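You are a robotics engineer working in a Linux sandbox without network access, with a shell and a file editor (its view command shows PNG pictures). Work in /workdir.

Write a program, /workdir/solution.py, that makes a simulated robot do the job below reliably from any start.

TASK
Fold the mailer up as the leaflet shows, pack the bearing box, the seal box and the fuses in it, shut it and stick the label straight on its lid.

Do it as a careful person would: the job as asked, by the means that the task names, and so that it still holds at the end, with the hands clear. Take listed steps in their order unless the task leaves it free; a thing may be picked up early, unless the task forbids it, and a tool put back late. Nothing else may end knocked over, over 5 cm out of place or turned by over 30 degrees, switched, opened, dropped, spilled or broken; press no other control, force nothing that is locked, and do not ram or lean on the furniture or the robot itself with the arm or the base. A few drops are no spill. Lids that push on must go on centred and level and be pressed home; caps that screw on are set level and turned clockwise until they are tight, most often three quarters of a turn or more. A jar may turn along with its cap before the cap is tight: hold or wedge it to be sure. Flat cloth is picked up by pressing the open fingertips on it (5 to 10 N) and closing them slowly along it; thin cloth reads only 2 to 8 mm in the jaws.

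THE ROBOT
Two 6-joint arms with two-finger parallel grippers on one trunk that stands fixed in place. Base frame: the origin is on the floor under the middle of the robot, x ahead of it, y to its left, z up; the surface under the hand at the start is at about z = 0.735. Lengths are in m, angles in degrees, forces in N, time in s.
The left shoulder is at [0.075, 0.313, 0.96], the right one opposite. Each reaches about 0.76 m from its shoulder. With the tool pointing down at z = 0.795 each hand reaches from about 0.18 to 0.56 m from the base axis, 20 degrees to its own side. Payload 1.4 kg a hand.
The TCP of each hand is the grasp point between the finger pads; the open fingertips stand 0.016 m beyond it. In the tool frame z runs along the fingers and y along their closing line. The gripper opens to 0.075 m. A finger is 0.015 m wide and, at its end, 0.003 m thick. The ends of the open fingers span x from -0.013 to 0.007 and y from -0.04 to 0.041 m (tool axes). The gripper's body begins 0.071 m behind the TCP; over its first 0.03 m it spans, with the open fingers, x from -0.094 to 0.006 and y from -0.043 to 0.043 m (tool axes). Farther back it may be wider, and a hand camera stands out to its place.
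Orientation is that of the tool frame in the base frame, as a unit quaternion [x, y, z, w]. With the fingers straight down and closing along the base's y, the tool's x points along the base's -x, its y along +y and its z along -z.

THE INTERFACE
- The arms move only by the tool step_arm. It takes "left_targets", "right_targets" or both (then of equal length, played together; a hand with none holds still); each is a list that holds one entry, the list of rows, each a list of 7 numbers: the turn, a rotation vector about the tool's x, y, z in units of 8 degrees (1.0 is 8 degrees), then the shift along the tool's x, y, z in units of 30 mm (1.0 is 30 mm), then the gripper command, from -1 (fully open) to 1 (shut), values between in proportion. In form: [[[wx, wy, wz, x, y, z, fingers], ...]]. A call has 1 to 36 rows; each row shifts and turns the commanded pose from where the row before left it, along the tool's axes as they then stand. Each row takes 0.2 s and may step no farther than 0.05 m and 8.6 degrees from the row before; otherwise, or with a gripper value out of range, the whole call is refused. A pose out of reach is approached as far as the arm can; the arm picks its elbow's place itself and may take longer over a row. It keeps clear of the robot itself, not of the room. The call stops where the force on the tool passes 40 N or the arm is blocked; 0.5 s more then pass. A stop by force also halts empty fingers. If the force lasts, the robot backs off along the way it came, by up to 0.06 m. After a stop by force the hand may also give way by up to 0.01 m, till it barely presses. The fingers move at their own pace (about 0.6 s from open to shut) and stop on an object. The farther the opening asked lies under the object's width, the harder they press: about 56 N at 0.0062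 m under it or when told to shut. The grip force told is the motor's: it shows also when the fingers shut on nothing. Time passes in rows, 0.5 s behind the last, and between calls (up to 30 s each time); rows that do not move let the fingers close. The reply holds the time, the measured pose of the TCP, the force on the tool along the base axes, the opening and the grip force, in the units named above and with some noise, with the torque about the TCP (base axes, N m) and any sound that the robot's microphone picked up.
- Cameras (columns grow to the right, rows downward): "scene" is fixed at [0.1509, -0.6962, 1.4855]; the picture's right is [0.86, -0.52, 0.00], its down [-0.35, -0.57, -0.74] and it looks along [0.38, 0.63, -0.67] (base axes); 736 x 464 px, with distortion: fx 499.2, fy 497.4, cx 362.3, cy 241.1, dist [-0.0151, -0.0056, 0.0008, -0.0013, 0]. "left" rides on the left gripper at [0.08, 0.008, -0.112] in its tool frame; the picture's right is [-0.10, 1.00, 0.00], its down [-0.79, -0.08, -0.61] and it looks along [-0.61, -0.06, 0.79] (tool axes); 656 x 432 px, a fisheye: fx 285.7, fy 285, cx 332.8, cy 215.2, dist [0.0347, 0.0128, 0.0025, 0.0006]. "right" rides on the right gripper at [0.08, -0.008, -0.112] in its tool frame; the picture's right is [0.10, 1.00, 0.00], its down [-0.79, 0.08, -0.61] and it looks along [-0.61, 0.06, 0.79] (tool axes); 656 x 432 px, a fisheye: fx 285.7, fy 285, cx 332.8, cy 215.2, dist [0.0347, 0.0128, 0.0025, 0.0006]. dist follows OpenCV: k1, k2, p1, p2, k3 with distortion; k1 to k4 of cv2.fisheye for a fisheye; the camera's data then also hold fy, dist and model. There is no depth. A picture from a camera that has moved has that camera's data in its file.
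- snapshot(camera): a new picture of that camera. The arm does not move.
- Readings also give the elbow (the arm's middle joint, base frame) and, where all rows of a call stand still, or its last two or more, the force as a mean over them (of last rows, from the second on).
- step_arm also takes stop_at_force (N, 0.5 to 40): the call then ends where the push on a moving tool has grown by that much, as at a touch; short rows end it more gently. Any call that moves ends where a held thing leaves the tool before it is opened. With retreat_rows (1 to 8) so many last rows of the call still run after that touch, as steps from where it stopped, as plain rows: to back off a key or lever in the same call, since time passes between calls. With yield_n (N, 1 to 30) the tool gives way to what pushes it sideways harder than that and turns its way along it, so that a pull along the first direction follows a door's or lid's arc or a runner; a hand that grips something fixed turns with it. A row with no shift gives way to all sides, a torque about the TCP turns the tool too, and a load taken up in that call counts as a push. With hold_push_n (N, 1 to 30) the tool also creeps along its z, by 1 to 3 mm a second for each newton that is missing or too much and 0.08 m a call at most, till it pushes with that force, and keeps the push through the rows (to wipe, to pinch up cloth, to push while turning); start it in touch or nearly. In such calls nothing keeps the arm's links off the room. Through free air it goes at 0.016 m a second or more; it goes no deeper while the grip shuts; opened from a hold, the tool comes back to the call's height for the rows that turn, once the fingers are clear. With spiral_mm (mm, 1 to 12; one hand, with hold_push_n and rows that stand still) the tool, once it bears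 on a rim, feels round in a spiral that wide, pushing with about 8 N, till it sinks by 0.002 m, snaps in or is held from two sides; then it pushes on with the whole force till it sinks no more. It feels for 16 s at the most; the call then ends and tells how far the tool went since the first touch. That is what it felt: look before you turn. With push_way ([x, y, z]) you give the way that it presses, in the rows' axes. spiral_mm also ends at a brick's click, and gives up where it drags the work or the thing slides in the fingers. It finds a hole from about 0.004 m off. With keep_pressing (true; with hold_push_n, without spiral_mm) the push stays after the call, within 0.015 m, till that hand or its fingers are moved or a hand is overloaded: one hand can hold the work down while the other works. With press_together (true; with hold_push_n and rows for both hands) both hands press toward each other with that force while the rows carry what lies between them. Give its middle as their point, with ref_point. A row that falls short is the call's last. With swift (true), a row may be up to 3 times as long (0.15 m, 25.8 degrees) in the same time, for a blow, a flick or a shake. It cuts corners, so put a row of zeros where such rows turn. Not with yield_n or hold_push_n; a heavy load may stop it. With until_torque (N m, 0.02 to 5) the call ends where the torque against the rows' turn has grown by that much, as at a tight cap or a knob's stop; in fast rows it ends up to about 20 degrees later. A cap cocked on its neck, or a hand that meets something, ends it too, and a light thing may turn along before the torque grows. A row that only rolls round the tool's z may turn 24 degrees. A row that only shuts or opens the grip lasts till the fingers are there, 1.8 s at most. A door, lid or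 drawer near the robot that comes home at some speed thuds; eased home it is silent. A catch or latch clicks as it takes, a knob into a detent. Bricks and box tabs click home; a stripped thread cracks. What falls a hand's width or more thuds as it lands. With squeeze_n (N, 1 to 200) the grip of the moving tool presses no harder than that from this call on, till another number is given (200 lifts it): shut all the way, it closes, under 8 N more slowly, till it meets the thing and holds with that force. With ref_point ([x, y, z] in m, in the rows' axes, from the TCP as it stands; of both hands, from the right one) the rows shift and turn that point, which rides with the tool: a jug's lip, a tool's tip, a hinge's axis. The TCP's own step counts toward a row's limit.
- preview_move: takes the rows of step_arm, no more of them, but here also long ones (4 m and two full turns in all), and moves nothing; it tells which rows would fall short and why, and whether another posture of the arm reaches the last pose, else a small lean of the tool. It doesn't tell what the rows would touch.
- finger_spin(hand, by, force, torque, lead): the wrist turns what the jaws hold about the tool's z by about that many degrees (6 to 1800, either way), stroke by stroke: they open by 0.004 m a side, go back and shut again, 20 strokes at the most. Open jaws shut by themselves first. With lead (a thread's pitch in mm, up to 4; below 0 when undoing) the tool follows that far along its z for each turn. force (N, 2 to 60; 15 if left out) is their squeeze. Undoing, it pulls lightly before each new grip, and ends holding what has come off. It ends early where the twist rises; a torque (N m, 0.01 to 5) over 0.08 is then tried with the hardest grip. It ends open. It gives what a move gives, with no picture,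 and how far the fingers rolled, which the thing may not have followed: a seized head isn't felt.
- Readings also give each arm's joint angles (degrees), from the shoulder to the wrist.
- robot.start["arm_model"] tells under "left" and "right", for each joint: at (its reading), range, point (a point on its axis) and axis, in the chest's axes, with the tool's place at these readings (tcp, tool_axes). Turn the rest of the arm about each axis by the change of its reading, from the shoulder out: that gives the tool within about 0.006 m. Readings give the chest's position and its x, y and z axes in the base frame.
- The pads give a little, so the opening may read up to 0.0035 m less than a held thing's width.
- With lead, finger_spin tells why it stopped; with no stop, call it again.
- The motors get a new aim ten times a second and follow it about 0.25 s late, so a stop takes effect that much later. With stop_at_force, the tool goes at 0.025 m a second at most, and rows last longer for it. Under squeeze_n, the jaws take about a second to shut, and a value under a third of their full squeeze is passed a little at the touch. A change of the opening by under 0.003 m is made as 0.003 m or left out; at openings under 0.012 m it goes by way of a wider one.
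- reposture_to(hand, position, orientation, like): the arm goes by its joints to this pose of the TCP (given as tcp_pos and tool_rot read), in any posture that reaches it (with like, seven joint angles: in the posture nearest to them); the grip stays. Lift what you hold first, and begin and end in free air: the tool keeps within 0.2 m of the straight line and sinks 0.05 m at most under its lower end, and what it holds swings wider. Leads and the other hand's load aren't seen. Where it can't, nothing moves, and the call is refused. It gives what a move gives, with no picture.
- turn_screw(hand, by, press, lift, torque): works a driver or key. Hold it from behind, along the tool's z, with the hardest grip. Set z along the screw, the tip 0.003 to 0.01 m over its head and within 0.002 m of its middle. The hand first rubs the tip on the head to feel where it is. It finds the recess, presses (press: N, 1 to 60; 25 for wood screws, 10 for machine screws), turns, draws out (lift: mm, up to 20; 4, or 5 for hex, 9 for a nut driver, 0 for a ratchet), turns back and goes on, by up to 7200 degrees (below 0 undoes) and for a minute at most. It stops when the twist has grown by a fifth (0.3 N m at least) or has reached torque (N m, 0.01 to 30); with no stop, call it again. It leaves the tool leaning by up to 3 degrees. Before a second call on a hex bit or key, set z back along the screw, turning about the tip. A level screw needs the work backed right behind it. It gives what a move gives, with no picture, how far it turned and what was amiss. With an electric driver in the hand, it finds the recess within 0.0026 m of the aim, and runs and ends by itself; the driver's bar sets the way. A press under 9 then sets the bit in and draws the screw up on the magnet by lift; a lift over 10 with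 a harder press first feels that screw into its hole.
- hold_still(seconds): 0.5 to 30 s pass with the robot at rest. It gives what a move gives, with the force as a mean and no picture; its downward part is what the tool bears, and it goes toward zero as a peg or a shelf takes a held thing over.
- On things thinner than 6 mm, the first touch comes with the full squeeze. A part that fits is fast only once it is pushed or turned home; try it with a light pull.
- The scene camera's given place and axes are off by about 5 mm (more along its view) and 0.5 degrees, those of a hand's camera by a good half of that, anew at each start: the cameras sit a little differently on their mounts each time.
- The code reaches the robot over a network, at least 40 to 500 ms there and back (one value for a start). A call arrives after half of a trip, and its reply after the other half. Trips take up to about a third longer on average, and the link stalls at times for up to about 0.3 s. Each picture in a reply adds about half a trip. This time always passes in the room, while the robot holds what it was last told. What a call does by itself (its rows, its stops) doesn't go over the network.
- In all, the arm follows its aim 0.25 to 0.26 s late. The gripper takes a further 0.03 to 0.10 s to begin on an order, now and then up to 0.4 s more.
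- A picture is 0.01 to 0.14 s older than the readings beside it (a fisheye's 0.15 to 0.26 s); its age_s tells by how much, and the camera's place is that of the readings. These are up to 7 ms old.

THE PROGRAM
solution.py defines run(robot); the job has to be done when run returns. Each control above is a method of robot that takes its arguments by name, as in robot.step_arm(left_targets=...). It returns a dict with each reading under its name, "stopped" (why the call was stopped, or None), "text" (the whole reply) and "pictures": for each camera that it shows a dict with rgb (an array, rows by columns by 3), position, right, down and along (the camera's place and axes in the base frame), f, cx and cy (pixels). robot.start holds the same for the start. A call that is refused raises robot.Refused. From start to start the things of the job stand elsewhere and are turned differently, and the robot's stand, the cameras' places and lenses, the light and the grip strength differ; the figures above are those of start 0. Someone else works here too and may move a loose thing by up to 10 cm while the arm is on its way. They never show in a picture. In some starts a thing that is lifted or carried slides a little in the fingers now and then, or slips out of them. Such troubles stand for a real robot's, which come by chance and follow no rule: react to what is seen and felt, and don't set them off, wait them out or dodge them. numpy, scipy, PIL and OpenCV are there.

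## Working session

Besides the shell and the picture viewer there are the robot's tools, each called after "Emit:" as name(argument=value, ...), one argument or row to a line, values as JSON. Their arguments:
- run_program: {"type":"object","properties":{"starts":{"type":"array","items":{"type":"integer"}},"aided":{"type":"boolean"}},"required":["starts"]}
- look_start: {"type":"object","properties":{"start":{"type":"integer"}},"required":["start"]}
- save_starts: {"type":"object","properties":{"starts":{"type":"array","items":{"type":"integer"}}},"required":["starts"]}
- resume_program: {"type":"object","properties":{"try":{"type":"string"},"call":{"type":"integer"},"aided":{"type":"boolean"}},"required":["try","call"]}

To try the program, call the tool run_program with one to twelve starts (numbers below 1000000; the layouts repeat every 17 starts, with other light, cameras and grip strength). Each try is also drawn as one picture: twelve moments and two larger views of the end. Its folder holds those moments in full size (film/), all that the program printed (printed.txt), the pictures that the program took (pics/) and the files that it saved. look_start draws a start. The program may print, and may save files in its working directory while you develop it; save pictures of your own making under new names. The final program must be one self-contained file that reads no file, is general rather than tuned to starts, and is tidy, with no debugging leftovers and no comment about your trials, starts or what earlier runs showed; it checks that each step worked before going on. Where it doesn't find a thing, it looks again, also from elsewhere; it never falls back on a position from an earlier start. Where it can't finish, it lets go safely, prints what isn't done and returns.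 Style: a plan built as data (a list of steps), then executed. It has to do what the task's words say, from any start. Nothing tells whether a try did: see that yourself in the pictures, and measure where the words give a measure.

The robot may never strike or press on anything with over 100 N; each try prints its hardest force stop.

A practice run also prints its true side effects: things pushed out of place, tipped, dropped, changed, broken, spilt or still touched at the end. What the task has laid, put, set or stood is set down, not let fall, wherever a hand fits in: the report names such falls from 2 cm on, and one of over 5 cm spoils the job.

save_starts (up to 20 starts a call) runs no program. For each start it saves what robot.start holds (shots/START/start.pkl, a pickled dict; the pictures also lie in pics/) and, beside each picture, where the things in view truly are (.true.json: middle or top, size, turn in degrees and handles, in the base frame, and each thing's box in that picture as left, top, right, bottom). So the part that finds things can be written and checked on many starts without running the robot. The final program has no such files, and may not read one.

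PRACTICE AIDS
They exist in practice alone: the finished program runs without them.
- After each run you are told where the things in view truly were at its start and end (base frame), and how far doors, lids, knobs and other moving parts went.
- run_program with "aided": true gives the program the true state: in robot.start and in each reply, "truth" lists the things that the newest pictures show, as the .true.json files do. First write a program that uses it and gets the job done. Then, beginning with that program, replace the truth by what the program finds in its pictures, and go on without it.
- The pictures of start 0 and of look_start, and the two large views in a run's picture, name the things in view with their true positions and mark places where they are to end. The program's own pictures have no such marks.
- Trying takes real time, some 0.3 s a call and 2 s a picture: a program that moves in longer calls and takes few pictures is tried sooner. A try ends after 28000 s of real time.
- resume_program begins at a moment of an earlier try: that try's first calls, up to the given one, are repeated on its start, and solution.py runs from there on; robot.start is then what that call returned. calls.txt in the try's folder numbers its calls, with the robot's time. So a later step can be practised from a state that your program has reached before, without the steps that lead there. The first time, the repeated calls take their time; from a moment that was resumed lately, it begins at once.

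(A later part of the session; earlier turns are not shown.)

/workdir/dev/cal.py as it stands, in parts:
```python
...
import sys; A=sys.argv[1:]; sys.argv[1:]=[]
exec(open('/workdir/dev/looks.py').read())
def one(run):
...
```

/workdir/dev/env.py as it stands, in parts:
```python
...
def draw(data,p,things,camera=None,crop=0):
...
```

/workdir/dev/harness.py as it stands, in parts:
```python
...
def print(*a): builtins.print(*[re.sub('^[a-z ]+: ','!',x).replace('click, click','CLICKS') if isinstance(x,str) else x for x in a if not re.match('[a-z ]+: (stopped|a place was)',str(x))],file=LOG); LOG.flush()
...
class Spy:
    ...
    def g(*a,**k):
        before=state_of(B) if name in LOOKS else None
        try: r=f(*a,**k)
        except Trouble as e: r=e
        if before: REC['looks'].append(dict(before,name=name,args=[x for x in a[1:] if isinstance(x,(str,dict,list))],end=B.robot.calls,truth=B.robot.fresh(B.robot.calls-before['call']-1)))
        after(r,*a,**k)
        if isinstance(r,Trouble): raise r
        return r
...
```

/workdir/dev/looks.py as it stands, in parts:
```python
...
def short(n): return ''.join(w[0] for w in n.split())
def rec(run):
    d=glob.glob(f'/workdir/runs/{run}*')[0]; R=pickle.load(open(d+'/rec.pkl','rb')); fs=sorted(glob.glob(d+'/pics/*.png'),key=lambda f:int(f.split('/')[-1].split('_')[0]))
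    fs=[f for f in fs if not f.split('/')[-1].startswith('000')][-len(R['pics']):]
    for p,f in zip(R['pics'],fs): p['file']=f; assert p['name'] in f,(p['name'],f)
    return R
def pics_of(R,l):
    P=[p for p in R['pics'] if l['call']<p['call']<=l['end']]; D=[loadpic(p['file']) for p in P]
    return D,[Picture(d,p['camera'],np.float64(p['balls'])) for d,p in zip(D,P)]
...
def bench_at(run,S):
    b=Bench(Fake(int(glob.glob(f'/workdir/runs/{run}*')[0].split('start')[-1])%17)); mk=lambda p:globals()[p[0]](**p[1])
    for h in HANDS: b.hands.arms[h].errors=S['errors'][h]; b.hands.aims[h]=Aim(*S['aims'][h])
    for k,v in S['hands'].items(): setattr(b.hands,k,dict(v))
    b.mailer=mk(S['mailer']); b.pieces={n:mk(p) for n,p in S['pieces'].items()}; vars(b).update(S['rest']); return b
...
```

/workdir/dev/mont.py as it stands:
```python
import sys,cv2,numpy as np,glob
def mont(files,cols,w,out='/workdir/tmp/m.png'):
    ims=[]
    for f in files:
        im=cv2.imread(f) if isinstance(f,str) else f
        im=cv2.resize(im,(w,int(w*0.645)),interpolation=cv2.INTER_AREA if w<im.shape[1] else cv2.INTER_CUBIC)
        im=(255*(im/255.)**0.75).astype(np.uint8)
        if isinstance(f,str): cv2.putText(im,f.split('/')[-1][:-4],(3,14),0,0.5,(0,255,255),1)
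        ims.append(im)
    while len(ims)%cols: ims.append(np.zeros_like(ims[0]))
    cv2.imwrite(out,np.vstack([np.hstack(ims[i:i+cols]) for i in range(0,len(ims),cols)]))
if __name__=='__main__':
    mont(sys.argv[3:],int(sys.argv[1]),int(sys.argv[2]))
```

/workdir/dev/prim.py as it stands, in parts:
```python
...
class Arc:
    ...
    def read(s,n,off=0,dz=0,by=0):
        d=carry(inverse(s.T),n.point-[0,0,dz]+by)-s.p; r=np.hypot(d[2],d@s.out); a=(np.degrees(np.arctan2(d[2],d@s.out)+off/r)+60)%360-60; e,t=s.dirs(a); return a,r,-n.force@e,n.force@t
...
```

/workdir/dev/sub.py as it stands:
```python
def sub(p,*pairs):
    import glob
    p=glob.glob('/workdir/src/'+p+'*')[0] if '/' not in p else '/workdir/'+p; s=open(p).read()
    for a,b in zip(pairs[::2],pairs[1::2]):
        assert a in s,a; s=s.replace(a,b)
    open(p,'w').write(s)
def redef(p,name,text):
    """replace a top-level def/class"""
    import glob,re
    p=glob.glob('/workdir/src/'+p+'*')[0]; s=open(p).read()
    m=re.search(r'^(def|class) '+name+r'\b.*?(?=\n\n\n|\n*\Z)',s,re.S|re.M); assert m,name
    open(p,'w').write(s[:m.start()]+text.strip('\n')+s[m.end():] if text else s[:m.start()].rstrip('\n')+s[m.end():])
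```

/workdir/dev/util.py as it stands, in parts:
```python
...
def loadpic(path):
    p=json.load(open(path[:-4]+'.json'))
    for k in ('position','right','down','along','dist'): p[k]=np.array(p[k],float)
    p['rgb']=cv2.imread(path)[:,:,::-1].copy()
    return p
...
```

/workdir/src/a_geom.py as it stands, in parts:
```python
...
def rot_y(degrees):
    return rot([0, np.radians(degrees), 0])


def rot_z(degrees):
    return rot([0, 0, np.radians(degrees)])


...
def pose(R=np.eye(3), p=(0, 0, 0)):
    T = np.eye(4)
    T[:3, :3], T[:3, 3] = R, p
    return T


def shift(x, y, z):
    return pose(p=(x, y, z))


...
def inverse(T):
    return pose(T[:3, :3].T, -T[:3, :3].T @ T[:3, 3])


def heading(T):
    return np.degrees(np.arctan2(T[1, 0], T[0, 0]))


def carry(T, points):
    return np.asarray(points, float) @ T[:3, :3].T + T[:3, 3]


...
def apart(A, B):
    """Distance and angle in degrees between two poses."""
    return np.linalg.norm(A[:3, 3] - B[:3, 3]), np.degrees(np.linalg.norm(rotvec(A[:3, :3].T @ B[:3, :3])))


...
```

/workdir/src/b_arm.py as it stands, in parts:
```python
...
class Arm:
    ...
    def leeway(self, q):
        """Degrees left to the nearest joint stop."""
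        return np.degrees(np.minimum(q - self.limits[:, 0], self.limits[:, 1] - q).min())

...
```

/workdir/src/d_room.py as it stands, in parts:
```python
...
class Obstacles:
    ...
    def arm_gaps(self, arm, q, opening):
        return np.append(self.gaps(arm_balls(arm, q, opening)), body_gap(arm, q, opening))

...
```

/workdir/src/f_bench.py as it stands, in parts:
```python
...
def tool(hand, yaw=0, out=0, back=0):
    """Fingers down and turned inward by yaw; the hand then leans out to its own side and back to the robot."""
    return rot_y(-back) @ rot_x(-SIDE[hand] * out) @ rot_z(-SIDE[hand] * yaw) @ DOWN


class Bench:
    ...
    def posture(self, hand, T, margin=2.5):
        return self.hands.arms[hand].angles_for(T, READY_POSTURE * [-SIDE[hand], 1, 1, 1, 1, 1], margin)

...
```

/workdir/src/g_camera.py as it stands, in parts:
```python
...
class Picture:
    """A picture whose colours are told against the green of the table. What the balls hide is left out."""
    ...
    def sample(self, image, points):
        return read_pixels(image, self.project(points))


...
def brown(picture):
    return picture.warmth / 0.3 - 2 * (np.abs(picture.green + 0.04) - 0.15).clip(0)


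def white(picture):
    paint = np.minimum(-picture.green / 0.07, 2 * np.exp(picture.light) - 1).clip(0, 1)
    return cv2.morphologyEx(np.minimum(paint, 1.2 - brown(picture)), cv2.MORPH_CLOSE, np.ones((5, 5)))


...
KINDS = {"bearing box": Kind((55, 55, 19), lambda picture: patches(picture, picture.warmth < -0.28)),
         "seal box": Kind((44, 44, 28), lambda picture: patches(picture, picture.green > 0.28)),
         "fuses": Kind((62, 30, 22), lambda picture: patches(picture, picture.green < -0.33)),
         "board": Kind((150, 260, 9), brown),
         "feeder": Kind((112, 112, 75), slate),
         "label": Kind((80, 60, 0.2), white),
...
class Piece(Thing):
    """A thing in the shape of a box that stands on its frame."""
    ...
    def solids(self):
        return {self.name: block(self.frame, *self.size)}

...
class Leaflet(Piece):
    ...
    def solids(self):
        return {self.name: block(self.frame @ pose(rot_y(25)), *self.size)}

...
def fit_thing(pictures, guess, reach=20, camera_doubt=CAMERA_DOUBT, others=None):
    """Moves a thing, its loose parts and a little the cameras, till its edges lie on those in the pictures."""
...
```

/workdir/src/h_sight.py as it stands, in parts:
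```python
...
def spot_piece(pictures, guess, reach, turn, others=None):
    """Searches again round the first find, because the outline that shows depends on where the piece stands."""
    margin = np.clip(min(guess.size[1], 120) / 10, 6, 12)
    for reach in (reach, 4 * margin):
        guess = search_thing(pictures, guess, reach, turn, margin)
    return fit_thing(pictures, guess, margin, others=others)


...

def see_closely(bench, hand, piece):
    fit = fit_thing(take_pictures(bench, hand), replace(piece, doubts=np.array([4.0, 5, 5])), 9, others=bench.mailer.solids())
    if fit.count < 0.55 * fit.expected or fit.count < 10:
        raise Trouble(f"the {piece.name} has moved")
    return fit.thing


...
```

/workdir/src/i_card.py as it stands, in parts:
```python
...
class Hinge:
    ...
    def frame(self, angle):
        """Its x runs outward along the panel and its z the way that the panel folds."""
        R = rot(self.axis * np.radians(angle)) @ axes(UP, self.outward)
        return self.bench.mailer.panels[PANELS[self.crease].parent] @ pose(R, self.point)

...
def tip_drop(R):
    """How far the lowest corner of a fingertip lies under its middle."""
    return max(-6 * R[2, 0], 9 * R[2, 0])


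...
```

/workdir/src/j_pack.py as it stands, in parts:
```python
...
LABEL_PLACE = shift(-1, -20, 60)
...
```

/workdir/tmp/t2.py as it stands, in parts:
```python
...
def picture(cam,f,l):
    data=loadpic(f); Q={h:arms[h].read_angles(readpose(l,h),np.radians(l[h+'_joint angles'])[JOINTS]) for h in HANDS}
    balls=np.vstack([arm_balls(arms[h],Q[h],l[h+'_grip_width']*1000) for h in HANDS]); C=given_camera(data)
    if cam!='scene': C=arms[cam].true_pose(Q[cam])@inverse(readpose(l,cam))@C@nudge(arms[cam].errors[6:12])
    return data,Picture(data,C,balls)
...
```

```bash
cd /workdir; cat src/g_camera.py; cat dev/looks.py; ls runs/084_start2/pics | tail -22
```

```text
# ---------------------------------------------------------------- pictures

def given_camera(data):
    R = Rotation.from_matrix(np.array([data["right"], data["down"], data["along"]]).T).as_matrix()
    return pose(R, 1000 * np.array(data["position"]))


class Picture:
    """A picture whose colours are told against the green of the table. What the balls hide is left out."""

    def __init__(self, data, camera, balls):
        self.camera, self.fisheye, self.lens = camera, data["model"] == "fisheye", np.array(data["dist"])
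        self.focal, self.middle = np.array([data["f"], data["fy"]]), np.array([data["cx"], data["cy"]])
        self.colours = colours = cv2.GaussianBlur(data["rgb"].astype(np.float32), (0, 0), 0.8)
        red, green, blue = np.log(colours + 12).transpose(2, 0, 1)
        shades = np.array([np.log(colours.mean(2) + 12), 0.6 * (red - green) - 0.8 * (blue - green),
                           -0.8 * (red - green) - 0.6 * (blue - green)])
        light, warmth, green = shades
        table = (light > 4.1) & (np.abs(warmth - 0.02) < 0.15) & (np.abs(green - 0.13) < 0.075)
        usual = np.median(shades[:, table], axis=1) if table.any() else np.float32([5, 0, 0.09])
        self.light, self.warmth, self.green = shades - usual[:, None, None]
        hidden = cv2.dilate(np.uint8(colours.max(2) < 9), np.ones((7, 7)))
        for x, y, z, radius in np.column_stack([carry(inverse(camera), balls[:, :3]), balls[:, 3]]):
            if z > radius:
                frame = axes([x, y, z], [1, 0, 0])
                rim = [x, y, z] + (radius + 2) * np.column_stack([cosd(RIM), sind(RIM)]) @ frame[:, :2].T
                cv2.fillPoly(hidden, [self.project(rim, np.eye(4)).clip(-4000, 4000).astype(np.int32)], 1)
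        self.clear = np.float32(1 - hidden)

    def project(self, points, camera=None):
        x, y, z = np.moveaxis(carry(inverse(self.camera if camera is None else camera), points), -1, 0)
        k = self.lens
        if self.fisheye:
            r = np.hypot(x, y) + 1e-9
            angle = np.arctan2(r, z)
            scale = angle * np.polyval([*k[3::-1], 1], angle ** 2) / r
            x, y = x * scale, y * scale
        else:
            x, y = (x / z.clip(1)).clip(-1.3, 1.3), (y / z.clip(1)).clip(-1.3, 1.3)
            r2 = x * x + y * y
            scale = np.polyval([k[4], k[1], k[0], 1], r2) + 2 * k[2] * y + 2 * k[3] * x
            x, y = x * scale + k[3] * r2, y * scale + k[2] * r2
        return np.stack([x, y], -1) * self.focal + self.middle

    def sample(self, image, points):
        return read_pixels(image, self.project(points))


RIM = np.arange(0, 360, 30)


def read_pixels(image, pixels):
    grid = np.float32(pixels).reshape(-1, pixels.shape[-2], 2)
    return cv2.remap(image, grid, None, cv2.INTER_LINEAR).reshape(pixels.shape[:-1])


def level_grid(frame, reach, cell, height=0):
    steps = np.arange(-reach, reach + 1) * cell
    return carry(frame, np.stack(np.meshgrid(steps, steps, height, indexing="ij"), -1)[:, :, 0])


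def patches(picture, core):
    """The largest patches round a core of pixels, out to where their colour is half gone, with any print filled in."""
    def mean_colour(mask):
        total = cv2.blur(np.dstack([picture.colours, np.ones_like(mask)]) * mask[..., None], (13, 13))
        return total[..., :3] / (total[..., 3:] + 1e-6)

    near = cv2.dilate(np.float32(core), np.ones((7, 7)))
    inside, outside = mean_colour(np.float32(core)), mean_colour(1 - near)
    mask = core | (near * ((picture.colours - (inside + outside) / 2) * (inside - outside)).sum(2) > 0)
    mask = cv2.morphologyEx(np.uint8(mask), cv2.MORPH_CLOSE, np.ones((9, 9)))
    paint = np.zeros(mask.shape, np.float32)
    for rim in sorted(cv2.findContours(mask, cv2.RETR_EXTERNAL, cv2.CHAIN_APPROX_SIMPLE)[0], key=cv2.contourArea)[-8:]:
        cv2.fillPoly(paint, [cv2.convexHull(rim)], 1)
    return cv2.GaussianBlur(paint, (0, 0), 0.8)


def brown(picture):
    return picture.warmth / 0.3 - 2 * (np.abs(picture.green + 0.04) - 0.15).clip(0)


def white(picture):
    paint = np.minimum(-picture.green / 0.07, 2 * np.exp(picture.light) - 1).clip(0, 1)
    return cv2.morphologyEx(np.minimum(paint, 1.2 - brown(picture)), cv2.MORPH_CLOSE, np.ones((5, 5)))


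def slate(picture):
    return np.minimum(2 - 2 * np.exp(picture.light), 0.5 - picture.warmth / 0.1).clip(0, 1)


Kind = namedtuple("Kind", "size paint")
KINDS = {"bearing box": Kind((55, 55, 19), lambda picture: patches(picture, picture.warmth < -0.28)),
         "seal box": Kind((44, 44, 28), lambda picture: patches(picture, picture.green > 0.28)),
         "fuses": Kind((62, 30, 22), lambda picture: patches(picture, picture.green < -0.33)),
         "board": Kind((150, 260, 9), brown),
         "feeder": Kind((112, 112, 75), slate),
         "label": Kind((80, 60, 0.2), white),
         "leaflet": Kind((3, 425, 310), white)}
ITEMS = ("bearing box", "seal box", "fuses")


@dataclass(eq=False)
class Piece(Thing):
    """A thing in the shape of a box that stands on its frame."""
    name: str
    size: tuple = None
    bloom = 0.6

    def __post_init__(self):
        self.size = self.size or KINDS[self.name].size

    def solids(self):
        return {self.name: block(self.frame, *self.size)}

    def paint(self, picture):
        return KINDS[self.name].paint(picture)


class Leaflet(Piece):
    """It leans away from the robot, and only its foot stands out against the table."""

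    def solids(self):
        return {self.name: block(self.frame @ pose(rot_y(25)), *self.size)}

    def is_straight(self, points):
        return points[:, 2] < 70


# ---------------------------------------------------------------- fitting shapes to pictures

Edges = namedtuple("Edges", "points normals owners outline grazed")
EDGE_STEP = 6.0
CAMERA_DOUBT = np.r_[np.radians([0.2] * 3), [1.0] * 3]
LOOSE_CAMERA = np.r_[np.radians([5] * 3), [25.0] * 3]


class Fit(namedtuple("Fit", "thing count expected cameras certainty")):
    """A thing as found, with the count of points of its outline that showed and of those that should have."""

    @property
    def share(self):
        return self.count / max(self.expected, 1)


@lru_cache
def prism_edges(corners, height):
    """Points on the edges of a prism, each with the normals of the two faces that meet there."""
    corners = np.column_stack([corners, np.zeros(len(corners))])
    ends, up = np.roll(corners, -1, 0), np.array([0, 0, 1.0])
    sides, rows = unit(np.cross(ends - corners, up)), []
    for a, b, side, before in zip(corners, ends, sides, np.roll(sides, 1, 0)):
        for begin, end, face in ((a, b, -up), (a + height * up, b + height * up, up), (a, a + height * up, before)):
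            count = int(np.linalg.norm(end - begin) / EDGE_STEP + 0.3)
            rows += [(begin + (end - begin) * (i + 0.5) / count, side, face) for i in range(count)]
    return np.array(rows).transpose(1, 0, 2)


def visible_edges(thing, eye, only=None, others=None):
    """The edges that show from the eye: the outline of the thing, and those between its differently lit parts."""
    solids, rows = thing.solids(), []
    for owner, (name, (T, corners, height)) in enumerate(solids.items()):
        if only is None or name in only:
            points, one, two = prism_edges(tuple(corners), height)
            rays = points - carry(inverse(T), eye)
            a, b = (rays * one).sum(1, keepdims=True), (rays * two).sum(1, keepdims=True)
            shown = (a * b < 0)[:, 0] & thing.is_straight(points)
            normals = unit(np.abs(b) * one + np.abs(a) * two) @ T[:3, :3].T
            grazed = 60 * np.abs(unit(rays)[:, 2]) + height < 9
            rows.append(np.column_stack([carry(T, points), normals, np.full(len(points), owner), grazed])[shown])
    rows = np.vstack(rows)
    points, normals, owners = np.maximum(rows[:, :3], [-np.inf, -np.inf, TABLE + CARD / 2]), rows[:, 3:6], np.int_(rows[:, 6])
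    solids = {**solids, **(others or {})}
    behind, depth = Obstacles(solids).hits(eye, unit(points + 2.6 * normals - eye))
    faces = np.array([solid.pose[:3, 2] for solid in solids.values()])
    outline = np.isinf(depth) | (behind >= len(solids) - len(others or {}))
    shown = (depth > np.linalg.norm(points - eye, axis=1) - 4) & (outline | (np.abs(faces @ faces.T)[owners, behind] < 0.85))
    return Edges(points[shown], normals[shown], owners[shown], outline[shown], rows[shown, 7] > 0)


def edge_offsets(picture, paint, camera, edges, reach):
    """How far outward of each edge the picture shows it (nan if not at all), pixels to a mm, and whether it is in view."""
    pixels = picture.project(edges.points, camera)
    outward = picture.project(edges.points + edges.normals, camera) - pixels
    scale = np.linalg.norm(outward, axis=1) + 1e-9
    radius = np.clip(reach * scale, 2.5, 45)[:, None]
    steps = np.arange(-int(radius.max()) - 5, int(radius.max()) + 5.1, 0.5)
    lines = pixels[:, None] + steps[:, None] * (outward / scale[:, None])[:, None]
    along = (outward / scale[:, None])[:, None, ::-1] * [1, -1]
    colour, light = (sum(read_pixels(image, lines + k * along) for k in (-1.5, 0, 1.5)) / 3 for image in (paint, picture.light))
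    clear = read_pixels(picture.clear, lines) > 0.99
    profile = np.where(edges.outline[:, None], colour, 3 * light)
    slope, drop = -gaussian_filter1d(profile, 1.5, axis=1, order=1), profile[:, :-16] - profile[:, 16:]
    inner = (np.abs(slope[:, 8:-8]) > 0.045) & (colour[:, :-16] > 0.5) & (colour[:, 16:] > 0.5)
    slope = np.where(edges.outline[:, None], slope, np.abs(slope))
    before, here, after = slope[:, 7:-9], slope[:, 8:-8], slope[:, 9:-7]
    likely = (np.where(edges.outline[:, None], (drop > 0.45) & (colour[:, :-16] > 0.55), inner) & (here > before) & (here >= after)
              & clear[:, :-16] & clear[:, 16:] & (np.abs(steps[8:-8]) <= radius))
    best = np.arange(len(pixels)), np.argmax(likely * here * (1 - 0.4 * np.abs(steps[8:-8]) / radius), axis=1)
    bend = np.where(likely[best], (before - 2 * here + after)[best], np.nan)
    middle = len(steps) // 2
    return ((steps[8:-8][best[1]] + 0.25 * (before - after)[best] / bend) / scale, scale,
            clear[:, middle - 10:middle + 11].all(1))


def fit_thing(pictures, guess, reach=20, camera_doubt=CAMERA_DOUBT, others=None):
    """Moves a thing, its loose parts and a little the cameras, till its edges lie on those in the pictures."""
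    paints = [guess.paint(picture) for picture in pictures]
    doubts = np.concatenate([guess.doubts] + [np.append(camera_doubt, guess.bloom)] * len(pictures))
    own, change = len(guess.doubts), np.zeros(len(doubts))

    def state():
        return guess.changed(change[:own]), [p.camera @ nudge(by[:6]) for p, by in zip(pictures, change[own:].reshape(-1, 7))]

    for reach in [*np.geomspace(reach, 2.5, 3 + int(reach / 7)), 2.5]:
        (thing, cameras), rows = state(), []
        for i, (picture, paint, camera) in enumerate(zip(pictures, paints, cameras)):
            edges = visible_edges(thing, camera[:3, 3], others=others)
            if len(edges.points):
                offsets, scale, in_view = edge_offsets(picture, paint, camera, edges, reach)
                normals, J = edges.normals @ camera[:3, :3], np.zeros((len(offsets), len(doubts)))
                J[:, :own] = thing.edge_motion(edges)
                J[:, own + 7 * i:own + 7 * i + 7] = np.column_stack(
                    [cross(normals, carry(inverse(camera), edges.points)), -normals, edges.outline / scale])
                noise = np.hypot(0.5 / scale, np.where(edges.outline, 0.4, 1.5))
                rows.append(np.column_stack([offsets, noise, edges.outline & in_view & ~edges.grazed, J]))
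        rows = np.vstack([np.zeros((0, 3 + len(doubts))), *rows])
        expected, rows = rows[:, 2].sum(), rows[np.isfinite(rows[:, 0])]
        (offsets, noise, counted), J, step = rows[:, :3].T, rows[:, 3:], np.zeros(len(doubts))
        for width in reach * np.array([1, 0.5, 0.25, 0.25]):
            weights = 1 / (noise ** 2 + (width / 3) ** 2) / (1 + ((offsets - J @ step) / np.maximum(width, 1.5 * noise)) ** 2) ** 2
            certainty = J.T @ (J * weights[:, None])
            step = np.linalg.solve(certainty + np.diag(doubts ** -2), J.T @ (weights * offsets) - change / doubts ** 2)
        change += step
    count = (counted * (np.abs(offsets - J @ step) < 3 * noise)).sum()
    thing, cameras = state()
    return Fit(thing, count, expected, cameras, certainty)


def search_thing(pictures, guess, reach, turn, margin=8):
    """The guess, shifted and turned on the table to where its outline suits the pictures best."""
    cell, to_guess = margin / 2, inverse(guess.frame)

    def outline(picture, angle):
        edges = visible_edges(guess.placed(guess.frame @ pose(rot_z(angle))), picture.camera[:3, 3])
        points = np.vstack([(edges.points + side * edges.normals)[edges.outline] for side in (-margin, margin)])
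        return carry(to_guess, points), np.repeat([1, -1], edges.outline.sum())

    radius = int(max(np.hypot(*outline(picture, 0)[0][:, :2].T).max(initial=0) for picture in pictures) / cell) + 1
    turns, reach = np.linspace(-turn, turn, 1 + 2 * int(np.ceil(turn * radius / 150))), int(reach / cell)
    scores = np.zeros((len(turns), 2 * reach + 1, 2 * reach + 1))
    for picture in pictures:
        paint, layers = (guess.paint(picture).clip(0, 1) - 0.5) * picture.clear, {}
        eye = carry(to_guess, picture.camera[:3, 3])
        for score, angle in zip(scores, turns):
            points, signs = outline(picture, angle)
            levels = 30 * np.round(points[:, 2] / 30)
            points += (points - eye) * np.clip((levels - points[:, 2]) / (points[:, 2] - eye[2]), -0.15, 0.15)[:, None]
            cells = np.round(points[:, :2] / cell).clip(-radius, radius).astype(int) + radius
            for level in np.unique(levels):
                if level not in layers:
                    layers[level] = picture.sample(paint, level_grid(guess.frame, reach + radius, cell, level))
                pattern = np.zeros((2 * radius + 1, 2 * radius + 1), np.float32)
                np.add.at(pattern, tuple(cells[levels == level].T), signs[levels == level])
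                score += cv2.matchTemplate(layers[level], pattern, cv2.TM_CCORR)
    k, i, j = np.unravel_index(scores.argmax(), scores.shape)
    return guess.placed(guess.frame @ pose(rot_z(turns[k]), [(i - reach) * cell, (j - reach) * cell, 0]))


# offline replay of recorded looks
exec(open('/workdir/dev/env.py').read())
def short(n): return ''.join(w[0] for w in n.split())
def rec(run):
    d=glob.glob(f'/workdir/runs/{run}*')[0]; R=pickle.load(open(d+'/rec.pkl','rb')); fs=sorted(glob.glob(d+'/pics/*.png'),key=lambda f:int(f.split('/')[-1].split('_')[0]))
    fs=[f for f in fs if not f.split('/')[-1].startswith('000')][-len(R['pics']):]
    for p,f in zip(R['pics'],fs): p['file']=f; assert p['name'] in f,(p['name'],f)
    return R
def pics_of(R,l):
    P=[p for p in R['pics'] if l['call']<p['call']<=l['end']]; D=[loadpic(p['file']) for p in P]
    return D,[Picture(d,p['camera'],np.float64(p['balls'])) for d,p in zip(D,P)]
def mailer_of(l): return Mailer(**l['mailer'][1])
def true_mailer(l):
    m=mailer_of(l); t=l['truth']
    if 'mailer' in t: m=m.placed(pose(rot_z(t['mailer']['yaw']+90),[*1000*np.array(t['mailer']['centre'][:2]),TABLE]))
    return m.folded({k[7:]:v['now'] for k,v in t.items() if k[7:] in CREASES})
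def sheet(D,P,things,crop=1.1,w=500):
    return np.hstack([cv2.resize(draw(d,p,things,crop=crop),(w,int(w*.645)),interpolation=cv2.INTER_AREA) for d,p in zip(D,P)])
if __name__=='__main__' and len(sys.argv)>2:
    R=rec(sys.argv[1]); rows=[]
    for c in sys.argv[2:]:
        l=[l for l in R['looks'] if l['end']==int(c)][0]; D,P=pics_of(R,l); r=sheet(D[:3],P[:3],[true_mailer(l)]); rows.append(np.pad(r,((0,0),(0,1500-r.shape[1]),(0,0))))
    cv2.imwrite('/workdir/tmp/m.png',np.vstack(rows))
def bench_at(run,S):
    b=Bench(Fake(int(glob.glob(f'/workdir/runs/{run}*')[0].split('start')[-1])%17)); mk=lambda p:globals()[p[0]](**p[1])
    for h in HANDS: b.hands.arms[h].errors=S['errors'][h]; b.hands.aims[h]=Aim(*S['aims'][h])
    for k,v in S['hands'].items(): setattr(b.hands,k,dict(v))
    b.mailer=mk(S['mailer']); b.pieces={n:mk(p) for n,p in S['pieces'].items()}; vars(b).update(S['rest']); return b
def look_at(R,c): return [l for l in R['looks'] if l['end']==c][0]
658_scene.json
658_scene.png
659_left.json
659_left.png
660_right.json
660_right.png
662_right.json
662_right.png
665_scene.json
665_scene.png
666_left.json
666_left.png
667_right.json
667_right.png
669_right.json
669_right.png
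672_scene.json
672_scene.png
673_left.json
673_left.png
674_right.json
674_right.png
```

```bash
cd /workdir; export OMP_NUM_THREADS=1 OPENBLAS_NUM_THREADS=1; cat dev/env.py | head -60; cat > tmp/lb.py <<'EOF'
__name__='x'
exec(open('/workdir/dev/looks.py').read())
ims=[]
for run in ('084_start2','084_start3','084_start4'):
    R=rec(run); l=[l for l in R['looks'] if l['name']=='see_closely' and 'fuses' not in l['pieces']][0]
    D,P=pics_of(R,l); b=bench_at(run,l); p=b.pieces['label']
    fit=fit_thing(P, replace(p, doubts=np.array([4.0, 5, 5])), 9, others=b.mailer.solids())
    print(run,fit.count,fit.expected,p.frame[:3,3],heading(p.frame),fit.thing.frame[:3,3],heading(fit.thing.frame))
    a=draw(D[0],P[0],[p],crop=0); w=cv2.cvtColor(np.uint8(255*(white(P[0])*(0.5+0.5*P[0].clear)).clip(0,1)),cv2.COLOR_GRAY2BGR)
    ims.append(np.vstack([cv2.resize(x,(500,330),interpolation=cv2.INTER_AREA) for x in (a,w)]))
cv2.imwrite('tmp/m.png',np.hstack(ims))
EOF
python tmp/lb.py
```

```text
import sys,pickle,glob,json
sys.path.insert(0,'/workdir/dev')
from util import load,loadpic,runpics
for f in sorted(glob.glob('/workdir/src/*.py')): exec(compile(open(f).read(),f,'exec'))
np.set_printoptions(precision=2,suppress=True,linewidth=180)
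def truth(r): return {t['name']:t for t in r.get('truth',[])}
def readpose(l,h): return pose(Rotation.from_quat(l[h+'_tool_rot']).as_matrix(),1000*np.array(l[h+'_tcp_pos']))@TIP
from mont import mont
def draw(data,p,things,camera=None,crop=0):
    im=cv2.resize(data['rgb'][:,:,::-1],None,fx=2,fy=2,interpolation=cv2.INTER_CUBIC); camera=p.camera if camera is None else camera
    im[cv2.resize(p.clear,None,fx=2,fy=2)<0.5]//=2; allp=[]
    for t in things:
        e=visible_edges(t,camera[:3,3]); px=p.project(e.points,camera)*2+0.5; allp.append(px)
        for q,o in zip(px,e.outline): cv2.circle(im,tuple(np.int32(q.clip(-999,9999)*16)),20,(0,0,255) if o else (255,80,0),-1,cv2.LINE_AA,4)
    if crop:
        px=np.vstack(allp).clip(0,im.shape[1::-1]); c=(px.min(0)+px.max(0))/2; w=max(np.ptp(px[:,0]),np.ptp(px[:,1])/.645)*crop+20; im=cv2.getRectSubPix(im,(int(w),int(w*.645)),tuple(c))
    return im
LEAF=[(720,-125,-5),(655,-146,-13),(623,-61,16),(654,13,-4),(708,7,6),(780,7,0),(790,-157,1),(653,29,-18),(646,-99,1),(680,-147,2),(843,-45,-12),(763,-149,2),(694,-107,-12),(685,-88,6),(684,16,9),(655,-176,8),(740,-43,-14)]
class Fake:
    Refused=Exception
    def __init__(s,i): s.start,s.th=load(i)
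def layout(i):
    """a bench with the true layout"""
    b=Bench(Fake(i)); th=b.robot.th; c=lambda n:1000*np.array(th[n]['centre'][:2]); P=lambda n,z,a=0:pose(rot_z(th[n]['yaw']+a),[*c(n),z])
    b.mailer=Mailer(P('mailer',TABLE,90)); b.unseen={}; b.table_edge={5:275,6:275,11:275,10:330}.get(i,LEAF[i][0]-500)
    for n in ITEMS: b.pieces[n]=Piece(P(n,TABLE+9),n)
    d=c('fuses')-c('seal box'); b.pieces['board']=Piece(pose(rot_z(np.degrees(np.arctan2(d[1],d[0]))+90),[*c('seal box'),TABLE]),'board')
    b.pieces['label']=Piece(P('label',810,90),'label'); b.pieces['feeder']=Piece(P('label',TABLE,90)@shift(43,0,0),'feeder')
    b.pieces['leaflet']=Leaflet(pose(rot_z(LEAF[i][2]),[*LEAF[i][:2],TABLE]),'leaflet')
    b.label_lean=label_lean(b); return b
084_start2 14.0 36.0 [ 307.86 -469.    810.  ] 30.89264327162449 [ 310.3 -473.6  810. ] 29.912644367473806
084_start3 41.0 41.0 [ 315.06 -433.35  810.  ] -1.162586812859148 [ 313.75 -436.87  810.  ] -0.86724104041702
084_start4 24.0 37.0 [ 396.39 -488.39  810.  ] 22.972585288891903 [ 394.45 -490.64  810.  ] 21.774613780211794
```

View /workdir/tmp/m.png

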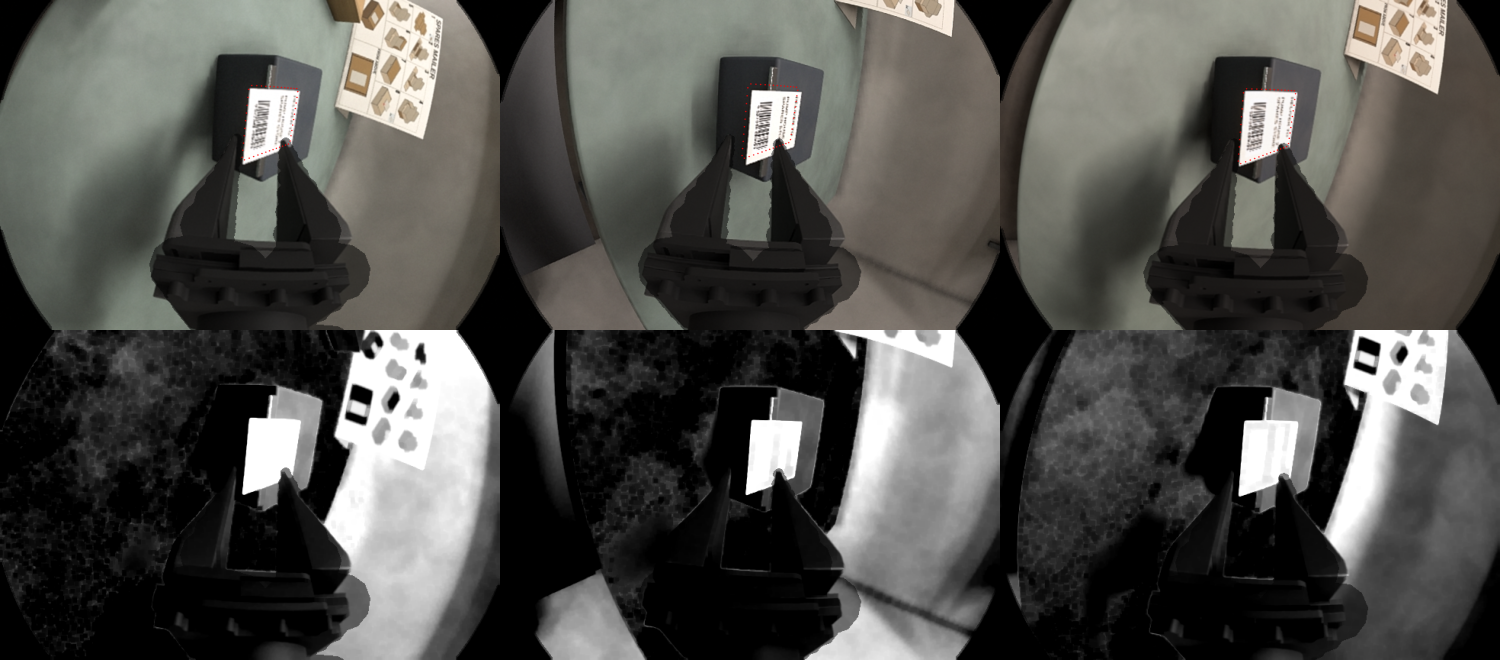

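```bash
cd /workdir; export OMP_NUM_THREADS=1 OPENBLAS_NUM_THREADS=1; cat > tmp/lb2.py <<'EOF'
__name__='x'
exec(open('/workdir/dev/looks.py').read())
for run in ('084_start2','084_start3','084_start4','084_start10','082_start5','082_start16','078_start7','078_start15'):
    R=rec(run); S=R['states'][0]; b=bench_at(run,S); L=b.pieces['label'].frame; F=b.pieces['feeder'].frame; Lf=b.pieces['leaflet'].frame@pose(rot_y(25))
    out={}
    for p in R['pics'][:20]+R['pics'][-40:]:
        P=Picture(loadpic(p['file']),p['camera'],np.float64(p['balls'])); e=np.exp(cv2.morphologyEx(P.light,cv2.MORPH_CLOSE,np.ones((5,5))))
        laid=20 in R['states'] and p['call']>R['states'][20]['call']-3
        if 19 in R['states'] and p['call']>R['states'][19]['call']+2 and not laid: continue
        T=bench_at(run,R['states'][20]).mailer.frame@shift(5,-24,60) if laid else L
        for k,pts in (('laid' if laid else 'label',carry(T,[(x,y,0) for x in (-30,0,30) for y in (-20,0,20)])),('feeder',carry(F,[(x,y,75) for x in (0,20,40) for y in (-45,45)])),('leaf',carry(Lf,[(0,y,8) for y in range(-180,181,60)]))):
            if P.sample(P.clear,pts[None]).min()>.99: out.setdefault((k,'scene' if p['name']=='scene' else 'hand'),[]).append(np.median(P.sample(e,pts[None])))
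    print(run,' '.join(f"{k[0]}/{k[1][0]} {np.min(v):.2f},{np.median(v):.2f},{np.max(v):.2f}" for k,v in sorted(out.items())))
EOF
python tmp/lb2.py
```

```text
084_start2 feeder/h 0.36,0.56,0.65 feeder/s 0.67,0.69,0.70 label/h 0.45,1.42,1.69 label/s 1.57,1.57,1.58 leaf/h 0.90,0.95,1.36 leaf/s 1.44,1.44,1.44
084_start3 feeder/h 0.43,0.50,0.87 label/h 0.47,1.40,1.70 label/s 1.37,1.37,1.37 laid/h 1.26,1.65,1.88 leaf/h 1.01,1.16,1.44 leaf/s 1.22,1.37,1.38
084_start4 feeder/h 0.49,0.52,0.81 label/h 0.77,1.36,1.59 laid/h 1.09,1.32,1.83 laid/s 1.15,1.15,1.97 leaf/h 1.01,1.03,1.33 leaf/s 1.45,1.47,1.54
084_start10 feeder/h 0.60,0.67,0.87 feeder/s 0.59,0.60,0.84 label/h 0.63,0.67,1.51 label/s 1.52,1.52,1.52 leaf/h 0.94,1.31,1.47 leaf/s 1.44,1.45,1.51
082_start5 feeder/h 0.54,0.67,1.19 feeder/s 0.67,0.67,0.67 label/h 0.33,1.36,1.74 laid/h 1.47,1.60,1.69 leaf/h 1.13,1.43,1.60 leaf/s 1.41,1.42,1.42
082_start16 feeder/h 0.55,0.63,0.82 label/h 0.57,1.43,1.82 laid/h 1.09,1.24,1.80 leaf/h 1.31,1.32,1.35 leaf/s 1.32,1.33,1.34
078_start7 feeder/h 0.56,0.61,0.88 feeder/s 0.55,0.57,0.61 label/h 0.93,1.69,2.06 label/s 1.44,1.54,1.61 leaf/h 1.13,1.24,1.63 leaf/s 0.89,0.91,1.49
078_start15 feeder/h 0.44,0.51,0.70 feeder/s 0.55,0.56,0.59 label/h 0.77,1.46,1.81 label/s 1.42,1.46,1.48 leaf/h 0.61,0.71,1.26
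```

```bash
cd /workdir; export OMP_NUM_THREADS=1 OPENBLAS_NUM_THREADS=1; cat > tmp/lb3.py <<'EOF'
__name__='x'
exec(open('/workdir/dev/looks.py').read())
def white2(picture):
    paint = np.minimum(-picture.green / 0.07, 1.2 - brown(picture)).clip(0, 1) * (2 * np.exp(picture.light) - 1).clip(0, 1.8)
    return cv2.morphologyEx(paint, cv2.MORPH_CLOSE, np.ones((5, 5)))
def white3(picture):
    brightness = np.minimum(2 * np.exp(picture.light) - 1, 3 * np.exp(picture.light - cv2.dilate(picture.light, np.ones((15, 15)))) - 1.3)
    paint = np.min([-picture.green / 0.07, 1.2 - brown(picture), brightness], axis=0).clip(0, 1)
    return cv2.morphologyEx(paint, cv2.MORPH_CLOSE, np.ones((5, 5)))
def job(run):
    R=rec(run); o=run
    for f in (white,white2,white3):
        for n in ('label','leaflet'): KINDS[n]=KINDS[n]._replace(paint=f)
        o+='\n   '
        b=bench_at(run,R['states'][0]); P=[Picture(loadpic(p['file']),p['camera'],np.float64(p['balls'])) for p in R['pics'] if R['states'][0]['call']<p['call']<=R['states'][1]['call']]
        for n in ('label','leaflet'):
            ft=spot_piece(P,b.pieces[n],40,10); o+=f' {n[:3]} {ft.count:.0f}/{ft.expected:.0f} {apart(ft.thing.frame,b.pieces[n].frame)[0]:.0f}'
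        for l in R['looks']:
            if l['call']<R['states'].get(19,{'call':1e9})['call']: continue
            D,P=pics_of(R,l); b=bench_at(run,l); p=b.pieces['label']
            if l['name']=='see_closely':
                ft=fit_thing(P, replace(p, doubts=np.array([4.0, 5, 5])), 9, others=b.mailer.solids()); o+=f' | close {ft.count:.0f}/{ft.expected:.0f} {np.round(ft.thing.frame[:2,3],1)} {heading(ft.thing.frame):.1f}'
            elif l['name']=='inspect' and 20 in R['states']:
                place=b.mailer.frame@LABEL_PLACE; ft=spot_piece(P,Piece(place,'label'),50,30); D=inverse(b.mailer.frame)@ft.thing.frame; o+=f' | laid {ft.count:.0f}/{ft.expected:.0f} {np.round(D[:2,3],1)} {heading(D):.1f}'
    return o
from multiprocessing import get_context
import __main__; __main__.job=job; job.__module__='__main__'
with get_context('fork').Pool(2) as p:
    for o in p.imap(job,('084_start2','084_start3','084_start4','082_start5','082_start16','078_start7')): print('\n'.join(l[:190] for l in o.split('\n')))
EOF
python tmp/lb3.py
```

```text
084_start2
    lab 386/425 1 lea 859/938 2 | close 14/36 [ 310.3 -473.6] 29.9 | close 14/35 [ 311. -473.] 30.0 | close 14/35 [ 311.3 -473. ] 30.1 | close 14/36 [ 310.3 -473.7] 29.9
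    lab 394/424 1 lea 874/938 3 | close 36/36 [ 305.6 -471.9] 31.3 | close 36/36 [ 305.9 -471.7] 31.4 | close 36/36 [ 306.1 -471.8] 31.3 | close 36/36 [ 305.6 -472.1] 31.3
    lab 388/424 1 lea 853/939 2 | close 36/36 [ 306.7 -471.5] 31.3 | close 36/36 [ 307.  -471.3] 31.4 | close 36/36 [ 307.  -471.5] 31.4 | close 36/36 [ 306.8 -471.7] 31.3
084_start3
    lab 329/368 1 lea 808/1051 1 | laid 0/102 [-23.9 -76.5] 0.0 | close 41/41 [ 313.8 -436.9] -0.9 | laid 85/100 [  3.3 -23.8] 0.1 | laid 100/102 [ -5.4 -23.3] 1.1 | laid 100/102 [  3.8 -24.
    lab 355/368 1 lea 1003/1044 3 | laid 0/101 [-20.8 -76.9] 0.0 | close 41/41 [ 315.  -437.2] -1.0 | laid 89/98 [  3.3 -24.2] 0.3 | laid 100/100 [ -5.1 -23.3] 0.9 | laid 100/100 [  4.  -24.
    lab 353/368 1 lea 849/1046 2 | laid 0/102 [-23.9 -76.5] 0.0 | close 41/41 [ 315.9 -437.4] -0.9 | laid 96/100 [  3.2 -24.2] 0.4 | laid 100/102 [ -5.4 -23.3] 1.1 | laid 100/102 [  3.8 -24.
084_start4
    lab 245/276 0 lea 767/790 1 | laid 0/138 [ 26. -71.] -0.0 | close 24/37 [ 394.4 -490.6] 21.8 | laid 121/138 [  5.1 -24.7] 0.3 | laid 130/138 [  5.8 -26.5] 2.8 | laid 128/138 [  7.9 -29.7
    lab 264/276 1 lea 772/784 2 | laid 1/138 [ 26.3 -71. ] 0.0 | close 36/36 [ 394.9 -489.8] 23.2 | laid 125/138 [  5.3 -24.6] 0.3 | laid 127/138 [  6.1 -26.4] 2.8 | laid 138/138 [  8.2 -29.
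    lab 260/276 0 lea 769/789 0 | laid 0/138 [ 26. -71.] -0.0 | close 36/36 [ 396.2 -489.7] 23.1 | laid 124/138 [  5.1 -24.6] 0.3 | laid 125/138 [  5.9 -26.3] 2.7 | laid 134/138 [  7.9 -29.6
082_start5
    lab 179/226 1 lea 446/480 2 | laid 0/93 [ 23. -77.] -7.5 | close 36/36 [ 479.3 -344.3] -32.6 | laid 77/106 [  4.  -23.2] 0.1 | laid 80/107 [  6.6 -23.5] 0.8
    lab 214/224 1 lea 452/478 2 | laid 0/93 [ 23. -77.] -7.5 | close 36/36 [ 480.5 -345.7] -32.7 | laid 105/107 [  4.6 -23.3] -0.2 | laid 106/107 [  7.3 -23.3] 0.1
    lab 206/224 1 lea 449/481 1 | laid 0/93 [ 23. -77.] -7.5 | close 36/36 [ 480.4 -345.5] -32.6 | laid 86/107 [  4.3 -23.4] 0.1 | laid 89/107 [  6.9 -23.5] 0.7
082_start16
    lab 209/262 2 lea 667/709 0 | laid 0/92 [ 24.8 -76.9] -7.5 | close 35/36 [ 428.4 -313.6] -4.6 | laid 89/92 [  7.3 -22.7] -0.0 | laid 87/93 [  4.4 -24.3] -2.4 | laid 84/93 [  7.8 -22.3] -
    lab 249/262 1 lea 698/705 3 | laid 0/92 [ 26. -68.] -7.5 | close 36/36 [ 429.9 -314.3] -4.9 | laid 82/92 [  7.6 -22.6] -0.2 | laid 91/93 [  4.6 -25.1] -2.4 | laid 92/93 [  8.2 -23.8] -0.
    lab 242/262 1 lea 697/708 1 | laid 0/92 [ 24.8 -76.9] -7.5 | close 36/36 [ 430.5 -314.5] -4.8 | laid 82/92 [  7.4 -22.3] -0.2 | laid 88/93 [  4.4 -24.8] -2.1 | laid 89/93 [  7.8 -23.2] -
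078_start7
    lab 705/745 2 lea 1174/1337 19 | close 35/35 [ 428.6 -309.9] -8.3 | close 4/35 [ 420.8 -308.8] -8.5 | close 4/36 [ 418.4 -308.4] -7.8 | close 0/36 [ 428.6 -309.9] -8.3
    lab 720/744 2 lea 1240/1330 22 | close 35/35 [ 429.8 -310.3] -8.4 | close 4/35 [ 421.  -308.8] -8.5 | close 4/36 [ 418.7 -308.4] -7.7 | close 0/36 [ 428.6 -309.9] -8.3
    lab 709/744 3 lea 1193/1333 21 | close 35/35 [ 431.  -310.7] -8.5 | close 5/36 [ 421.7 -307. ] -8.9 | close 5/36 [ 419.3 -306.9] -8.2 | close 0/36 [ 428.6 -309.9] -8.3
```

```bash
cd /workdir; export OMP_NUM_THREADS=1 OPENBLAS_NUM_THREADS=1; cat > tmp/ed.py <<'EOF'
import sys; sys.path.insert(0,'dev')
from sub import *
redef('g_','white','''def white(picture):
    paint = np.minimum(-picture.green / 0.07, 1.2 - brown(picture)).clip(0, 1) * (2 * np.exp(picture.light) - 1).clip(0, 1.8)
    return cv2.morphologyEx(paint, cv2.MORPH_CLOSE, np.ones((5, 5)))
''')
EOF
python tmp/ed.py; cat > tmp/far.py <<'EOF'
__name__='x'
exec(open('/workdir/dev/looks.py').read())
R=rec('084_start10'); b=bench_at('084_start10',R['states']['end']); item=b.pieces['fuses']; print(item.frame[:3,3],heading(item.frame),item.size,np.degrees(b.hands.arms['left'].errors[:6]),b.hands.arms['left'].errors[15:],np.degrees(b.hands.arms['left'].limits).T)
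O=Obstacles(b.solids()); arm=b.hands.arms['left']
for turn in (0,90,180,270):
  if abs((heading(item.frame)+turn+170)%360-180)>70: continue
  for skimp in (0,1):
    for skew in (-28,-14,0,14,28):
        o=f'turn {turn} skimp {skimp} skew {skew}:'
        for lean in (38,42,46,50,54):
            Rr=tool('left',back=lean); L=item.size[turn%180!=0]
            T=item.frame@pose(rot_z(turn+skew))@pose(Rr,[(16-L/2) if skimp else 7*Rr[0,2],0,3+tip_drop(Rr)+skimp*(item.size[2]-17)])
            q,miss=b.posture('left',T); g=O.arm_gaps(arm,q,75); o+=f" | {lean} m{miss:.0f} lw{arm.leeway(q):.0f} {short([*O.names,'body'][g.argmin()])}{g.min():.0f}"
        print(o)
EOF
python tmp/far.py
```

```text
[739.75 429.81 744.  ] -51.26736653041035 (62, 30, 22) [-0.08  0.31 -0.14 -2.69  0.11 -0.99] [-6.86  0.06  1.26] [[-148.  -88.   18.  -88.    2. -118.]
 [ 173.  118.  175.   88.  178.  118.]]
turn 0 skimp 0 skew -28: | 38 m456 lw2 lt-79 | 42 m449 lw2 lt-79 | 46 m442 lw2 lt-79 | 50 m433 lw2 lt-79 | 54 m425 lw2 lt-79
turn 0 skimp 0 skew -14: | 38 m471 lw2 lt-79 | 42 m466 lw2 lt-79 | 46 m460 lw2 lt-79 | 50 m453 lw2 lt-79 | 54 m446 lw2 lt-79
turn 0 skimp 0 skew 0: | 38 m469 lw2 lt-73 | 42 m461 lw2 lt-77 | 46 m453 lw2 lt-79 | 50 m421 lw2 lt-84 | 54 m418 lw2 lt-81
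turn 0 skimp 0 skew 14: | 38 m425 lw2 lt-79 | 42 m415 lw2 lt-84 | 46 m408 lw2 lt-70 | 50 m414 lw2 lt-67 | 54 m328 lw3 tt-116
turn 0 skimp 0 skew 28: | 38 m434 lw2 lt-64 | 42 m403 lw2 lt-68 | 46 m312 lw3 tt-142 | 50 m121 lw3 tt-86 | 54 m59 lw3 tt-105
turn 0 skimp 1 skew -28: | 38 m457 lw2 lt-79 | 42 m450 lw2 lt-79 | 46 m443 lw2 lt-79 | 50 m435 lw2 lt-79 | 54 m426 lw2 lt-79
turn 0 skimp 1 skew -14: | 38 m468 lw2 lt-79 | 42 m462 lw2 lt-79 | 46 m455 lw2 lt-79 | 50 m448 lw2 lt-79 | 54 m440 lw2 lt-79
turn 0 skimp 1 skew 0: | 38 m452 lw2 lt-83 | 42 m444 lw2 lt-86 | 46 m436 lw2 lt-86 | 50 m402 lw2 lt-78 | 54 m399 lw2 lt-75
turn 0 skimp 1 skew 14: | 38 m396 lw2 lt-80 | 42 m385 lw2 lt-67 | 46 m397 lw2 lt-77 | 50 m367 lw2 lt-71 | 54 m213 lw3 lt-68
turn 0 skimp 1 skew 28: | 38 m376 lw2 lt-70 | 42 m311 lw3 tt-118 | 46 m222 lw3 tt-139 | 50 m206 lw20 tt-172 | 54 m41 lw3 tt-141
turn 90 skimp 0 skew -28: | 38 m412 lw2 lt-72 | 42 m57 lw3 tt-155 | 46 m36 lw3 tt-162 | 50 m28 lw3 tt-161 | 54 m0 lw21 tt-160
turn 90 skimp 0 skew -14: | 38 m408 lw2 lt-77 | 42 m66 lw3 tt-154 | 46 m73 lw3 tt-113 | 50 m102 lw3 tt-166 | 54 m0 lw15 tt-160
turn 90 skimp 0 skew 0: | 38 m427 lw2 lt-72 | 42 m389 lw3 lt-80 | 46 m165 lw3 lt-81 | 50 m75 lw3 tt-106 | 54 m9 lw3 tt-139
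turn 90 skimp 0 skew 14: | 38 m421 lw2 lt-82 | 42 m410 lw2 lt-66 | 46 m414 lw2 lt-76 | 50 m150 lw3 tt-87 | 54 m160 lw3 lt-67
turn 90 skimp 0 skew 28: | 38 m461 lw2 lt-86 | 42 m452 lw2 lt-83 | 46 m418 lw2 lt-75 | 50 m412 lw2 lt-83 | 54 m423 lw2 lt-69
turn 90 skimp 1 skew -28: | 38 m356 lw3 tt-128 | 42 m51 lw3 tt-157 | 46 m202 lw24 tt-166 | 50 m0 lw10 tt-166 | 54 m0 lw25 tt-165
turn 90 skimp 1 skew -14: | 38 m407 lw2 lt-75 | 42 m279 lw5 tt-199 | 46 m36 lw3 tt-166 | 50 m34 lw3 tt-167 | 54 m0 lw20 tt-165
turn 90 skimp 1 skew 0: | 38 m416 lw2 lt-75 | 42 m332 lw3 tt-120 | 46 m149 lw3 tt-92 | 50 m57 lw3 tt-118 | 54 m104 lw5 tt-169
turn 90 skimp 1 skew 14: | 38 m414 lw2 lt-77 | 42 m402 lw2 lt-60 | 46 m406 lw2 lt-74 | 50 m127 lw3 tt-102 | 54 m54 lw3 tt-163
turn 90 skimp 1 skew 28: | 38 m456 lw2 lt-85 | 42 m447 lw2 lt-78 | 46 m412 lw2 lt-80 | 50 m405 lw2 lt-87 | 54 m410 lw2 lt-72
```

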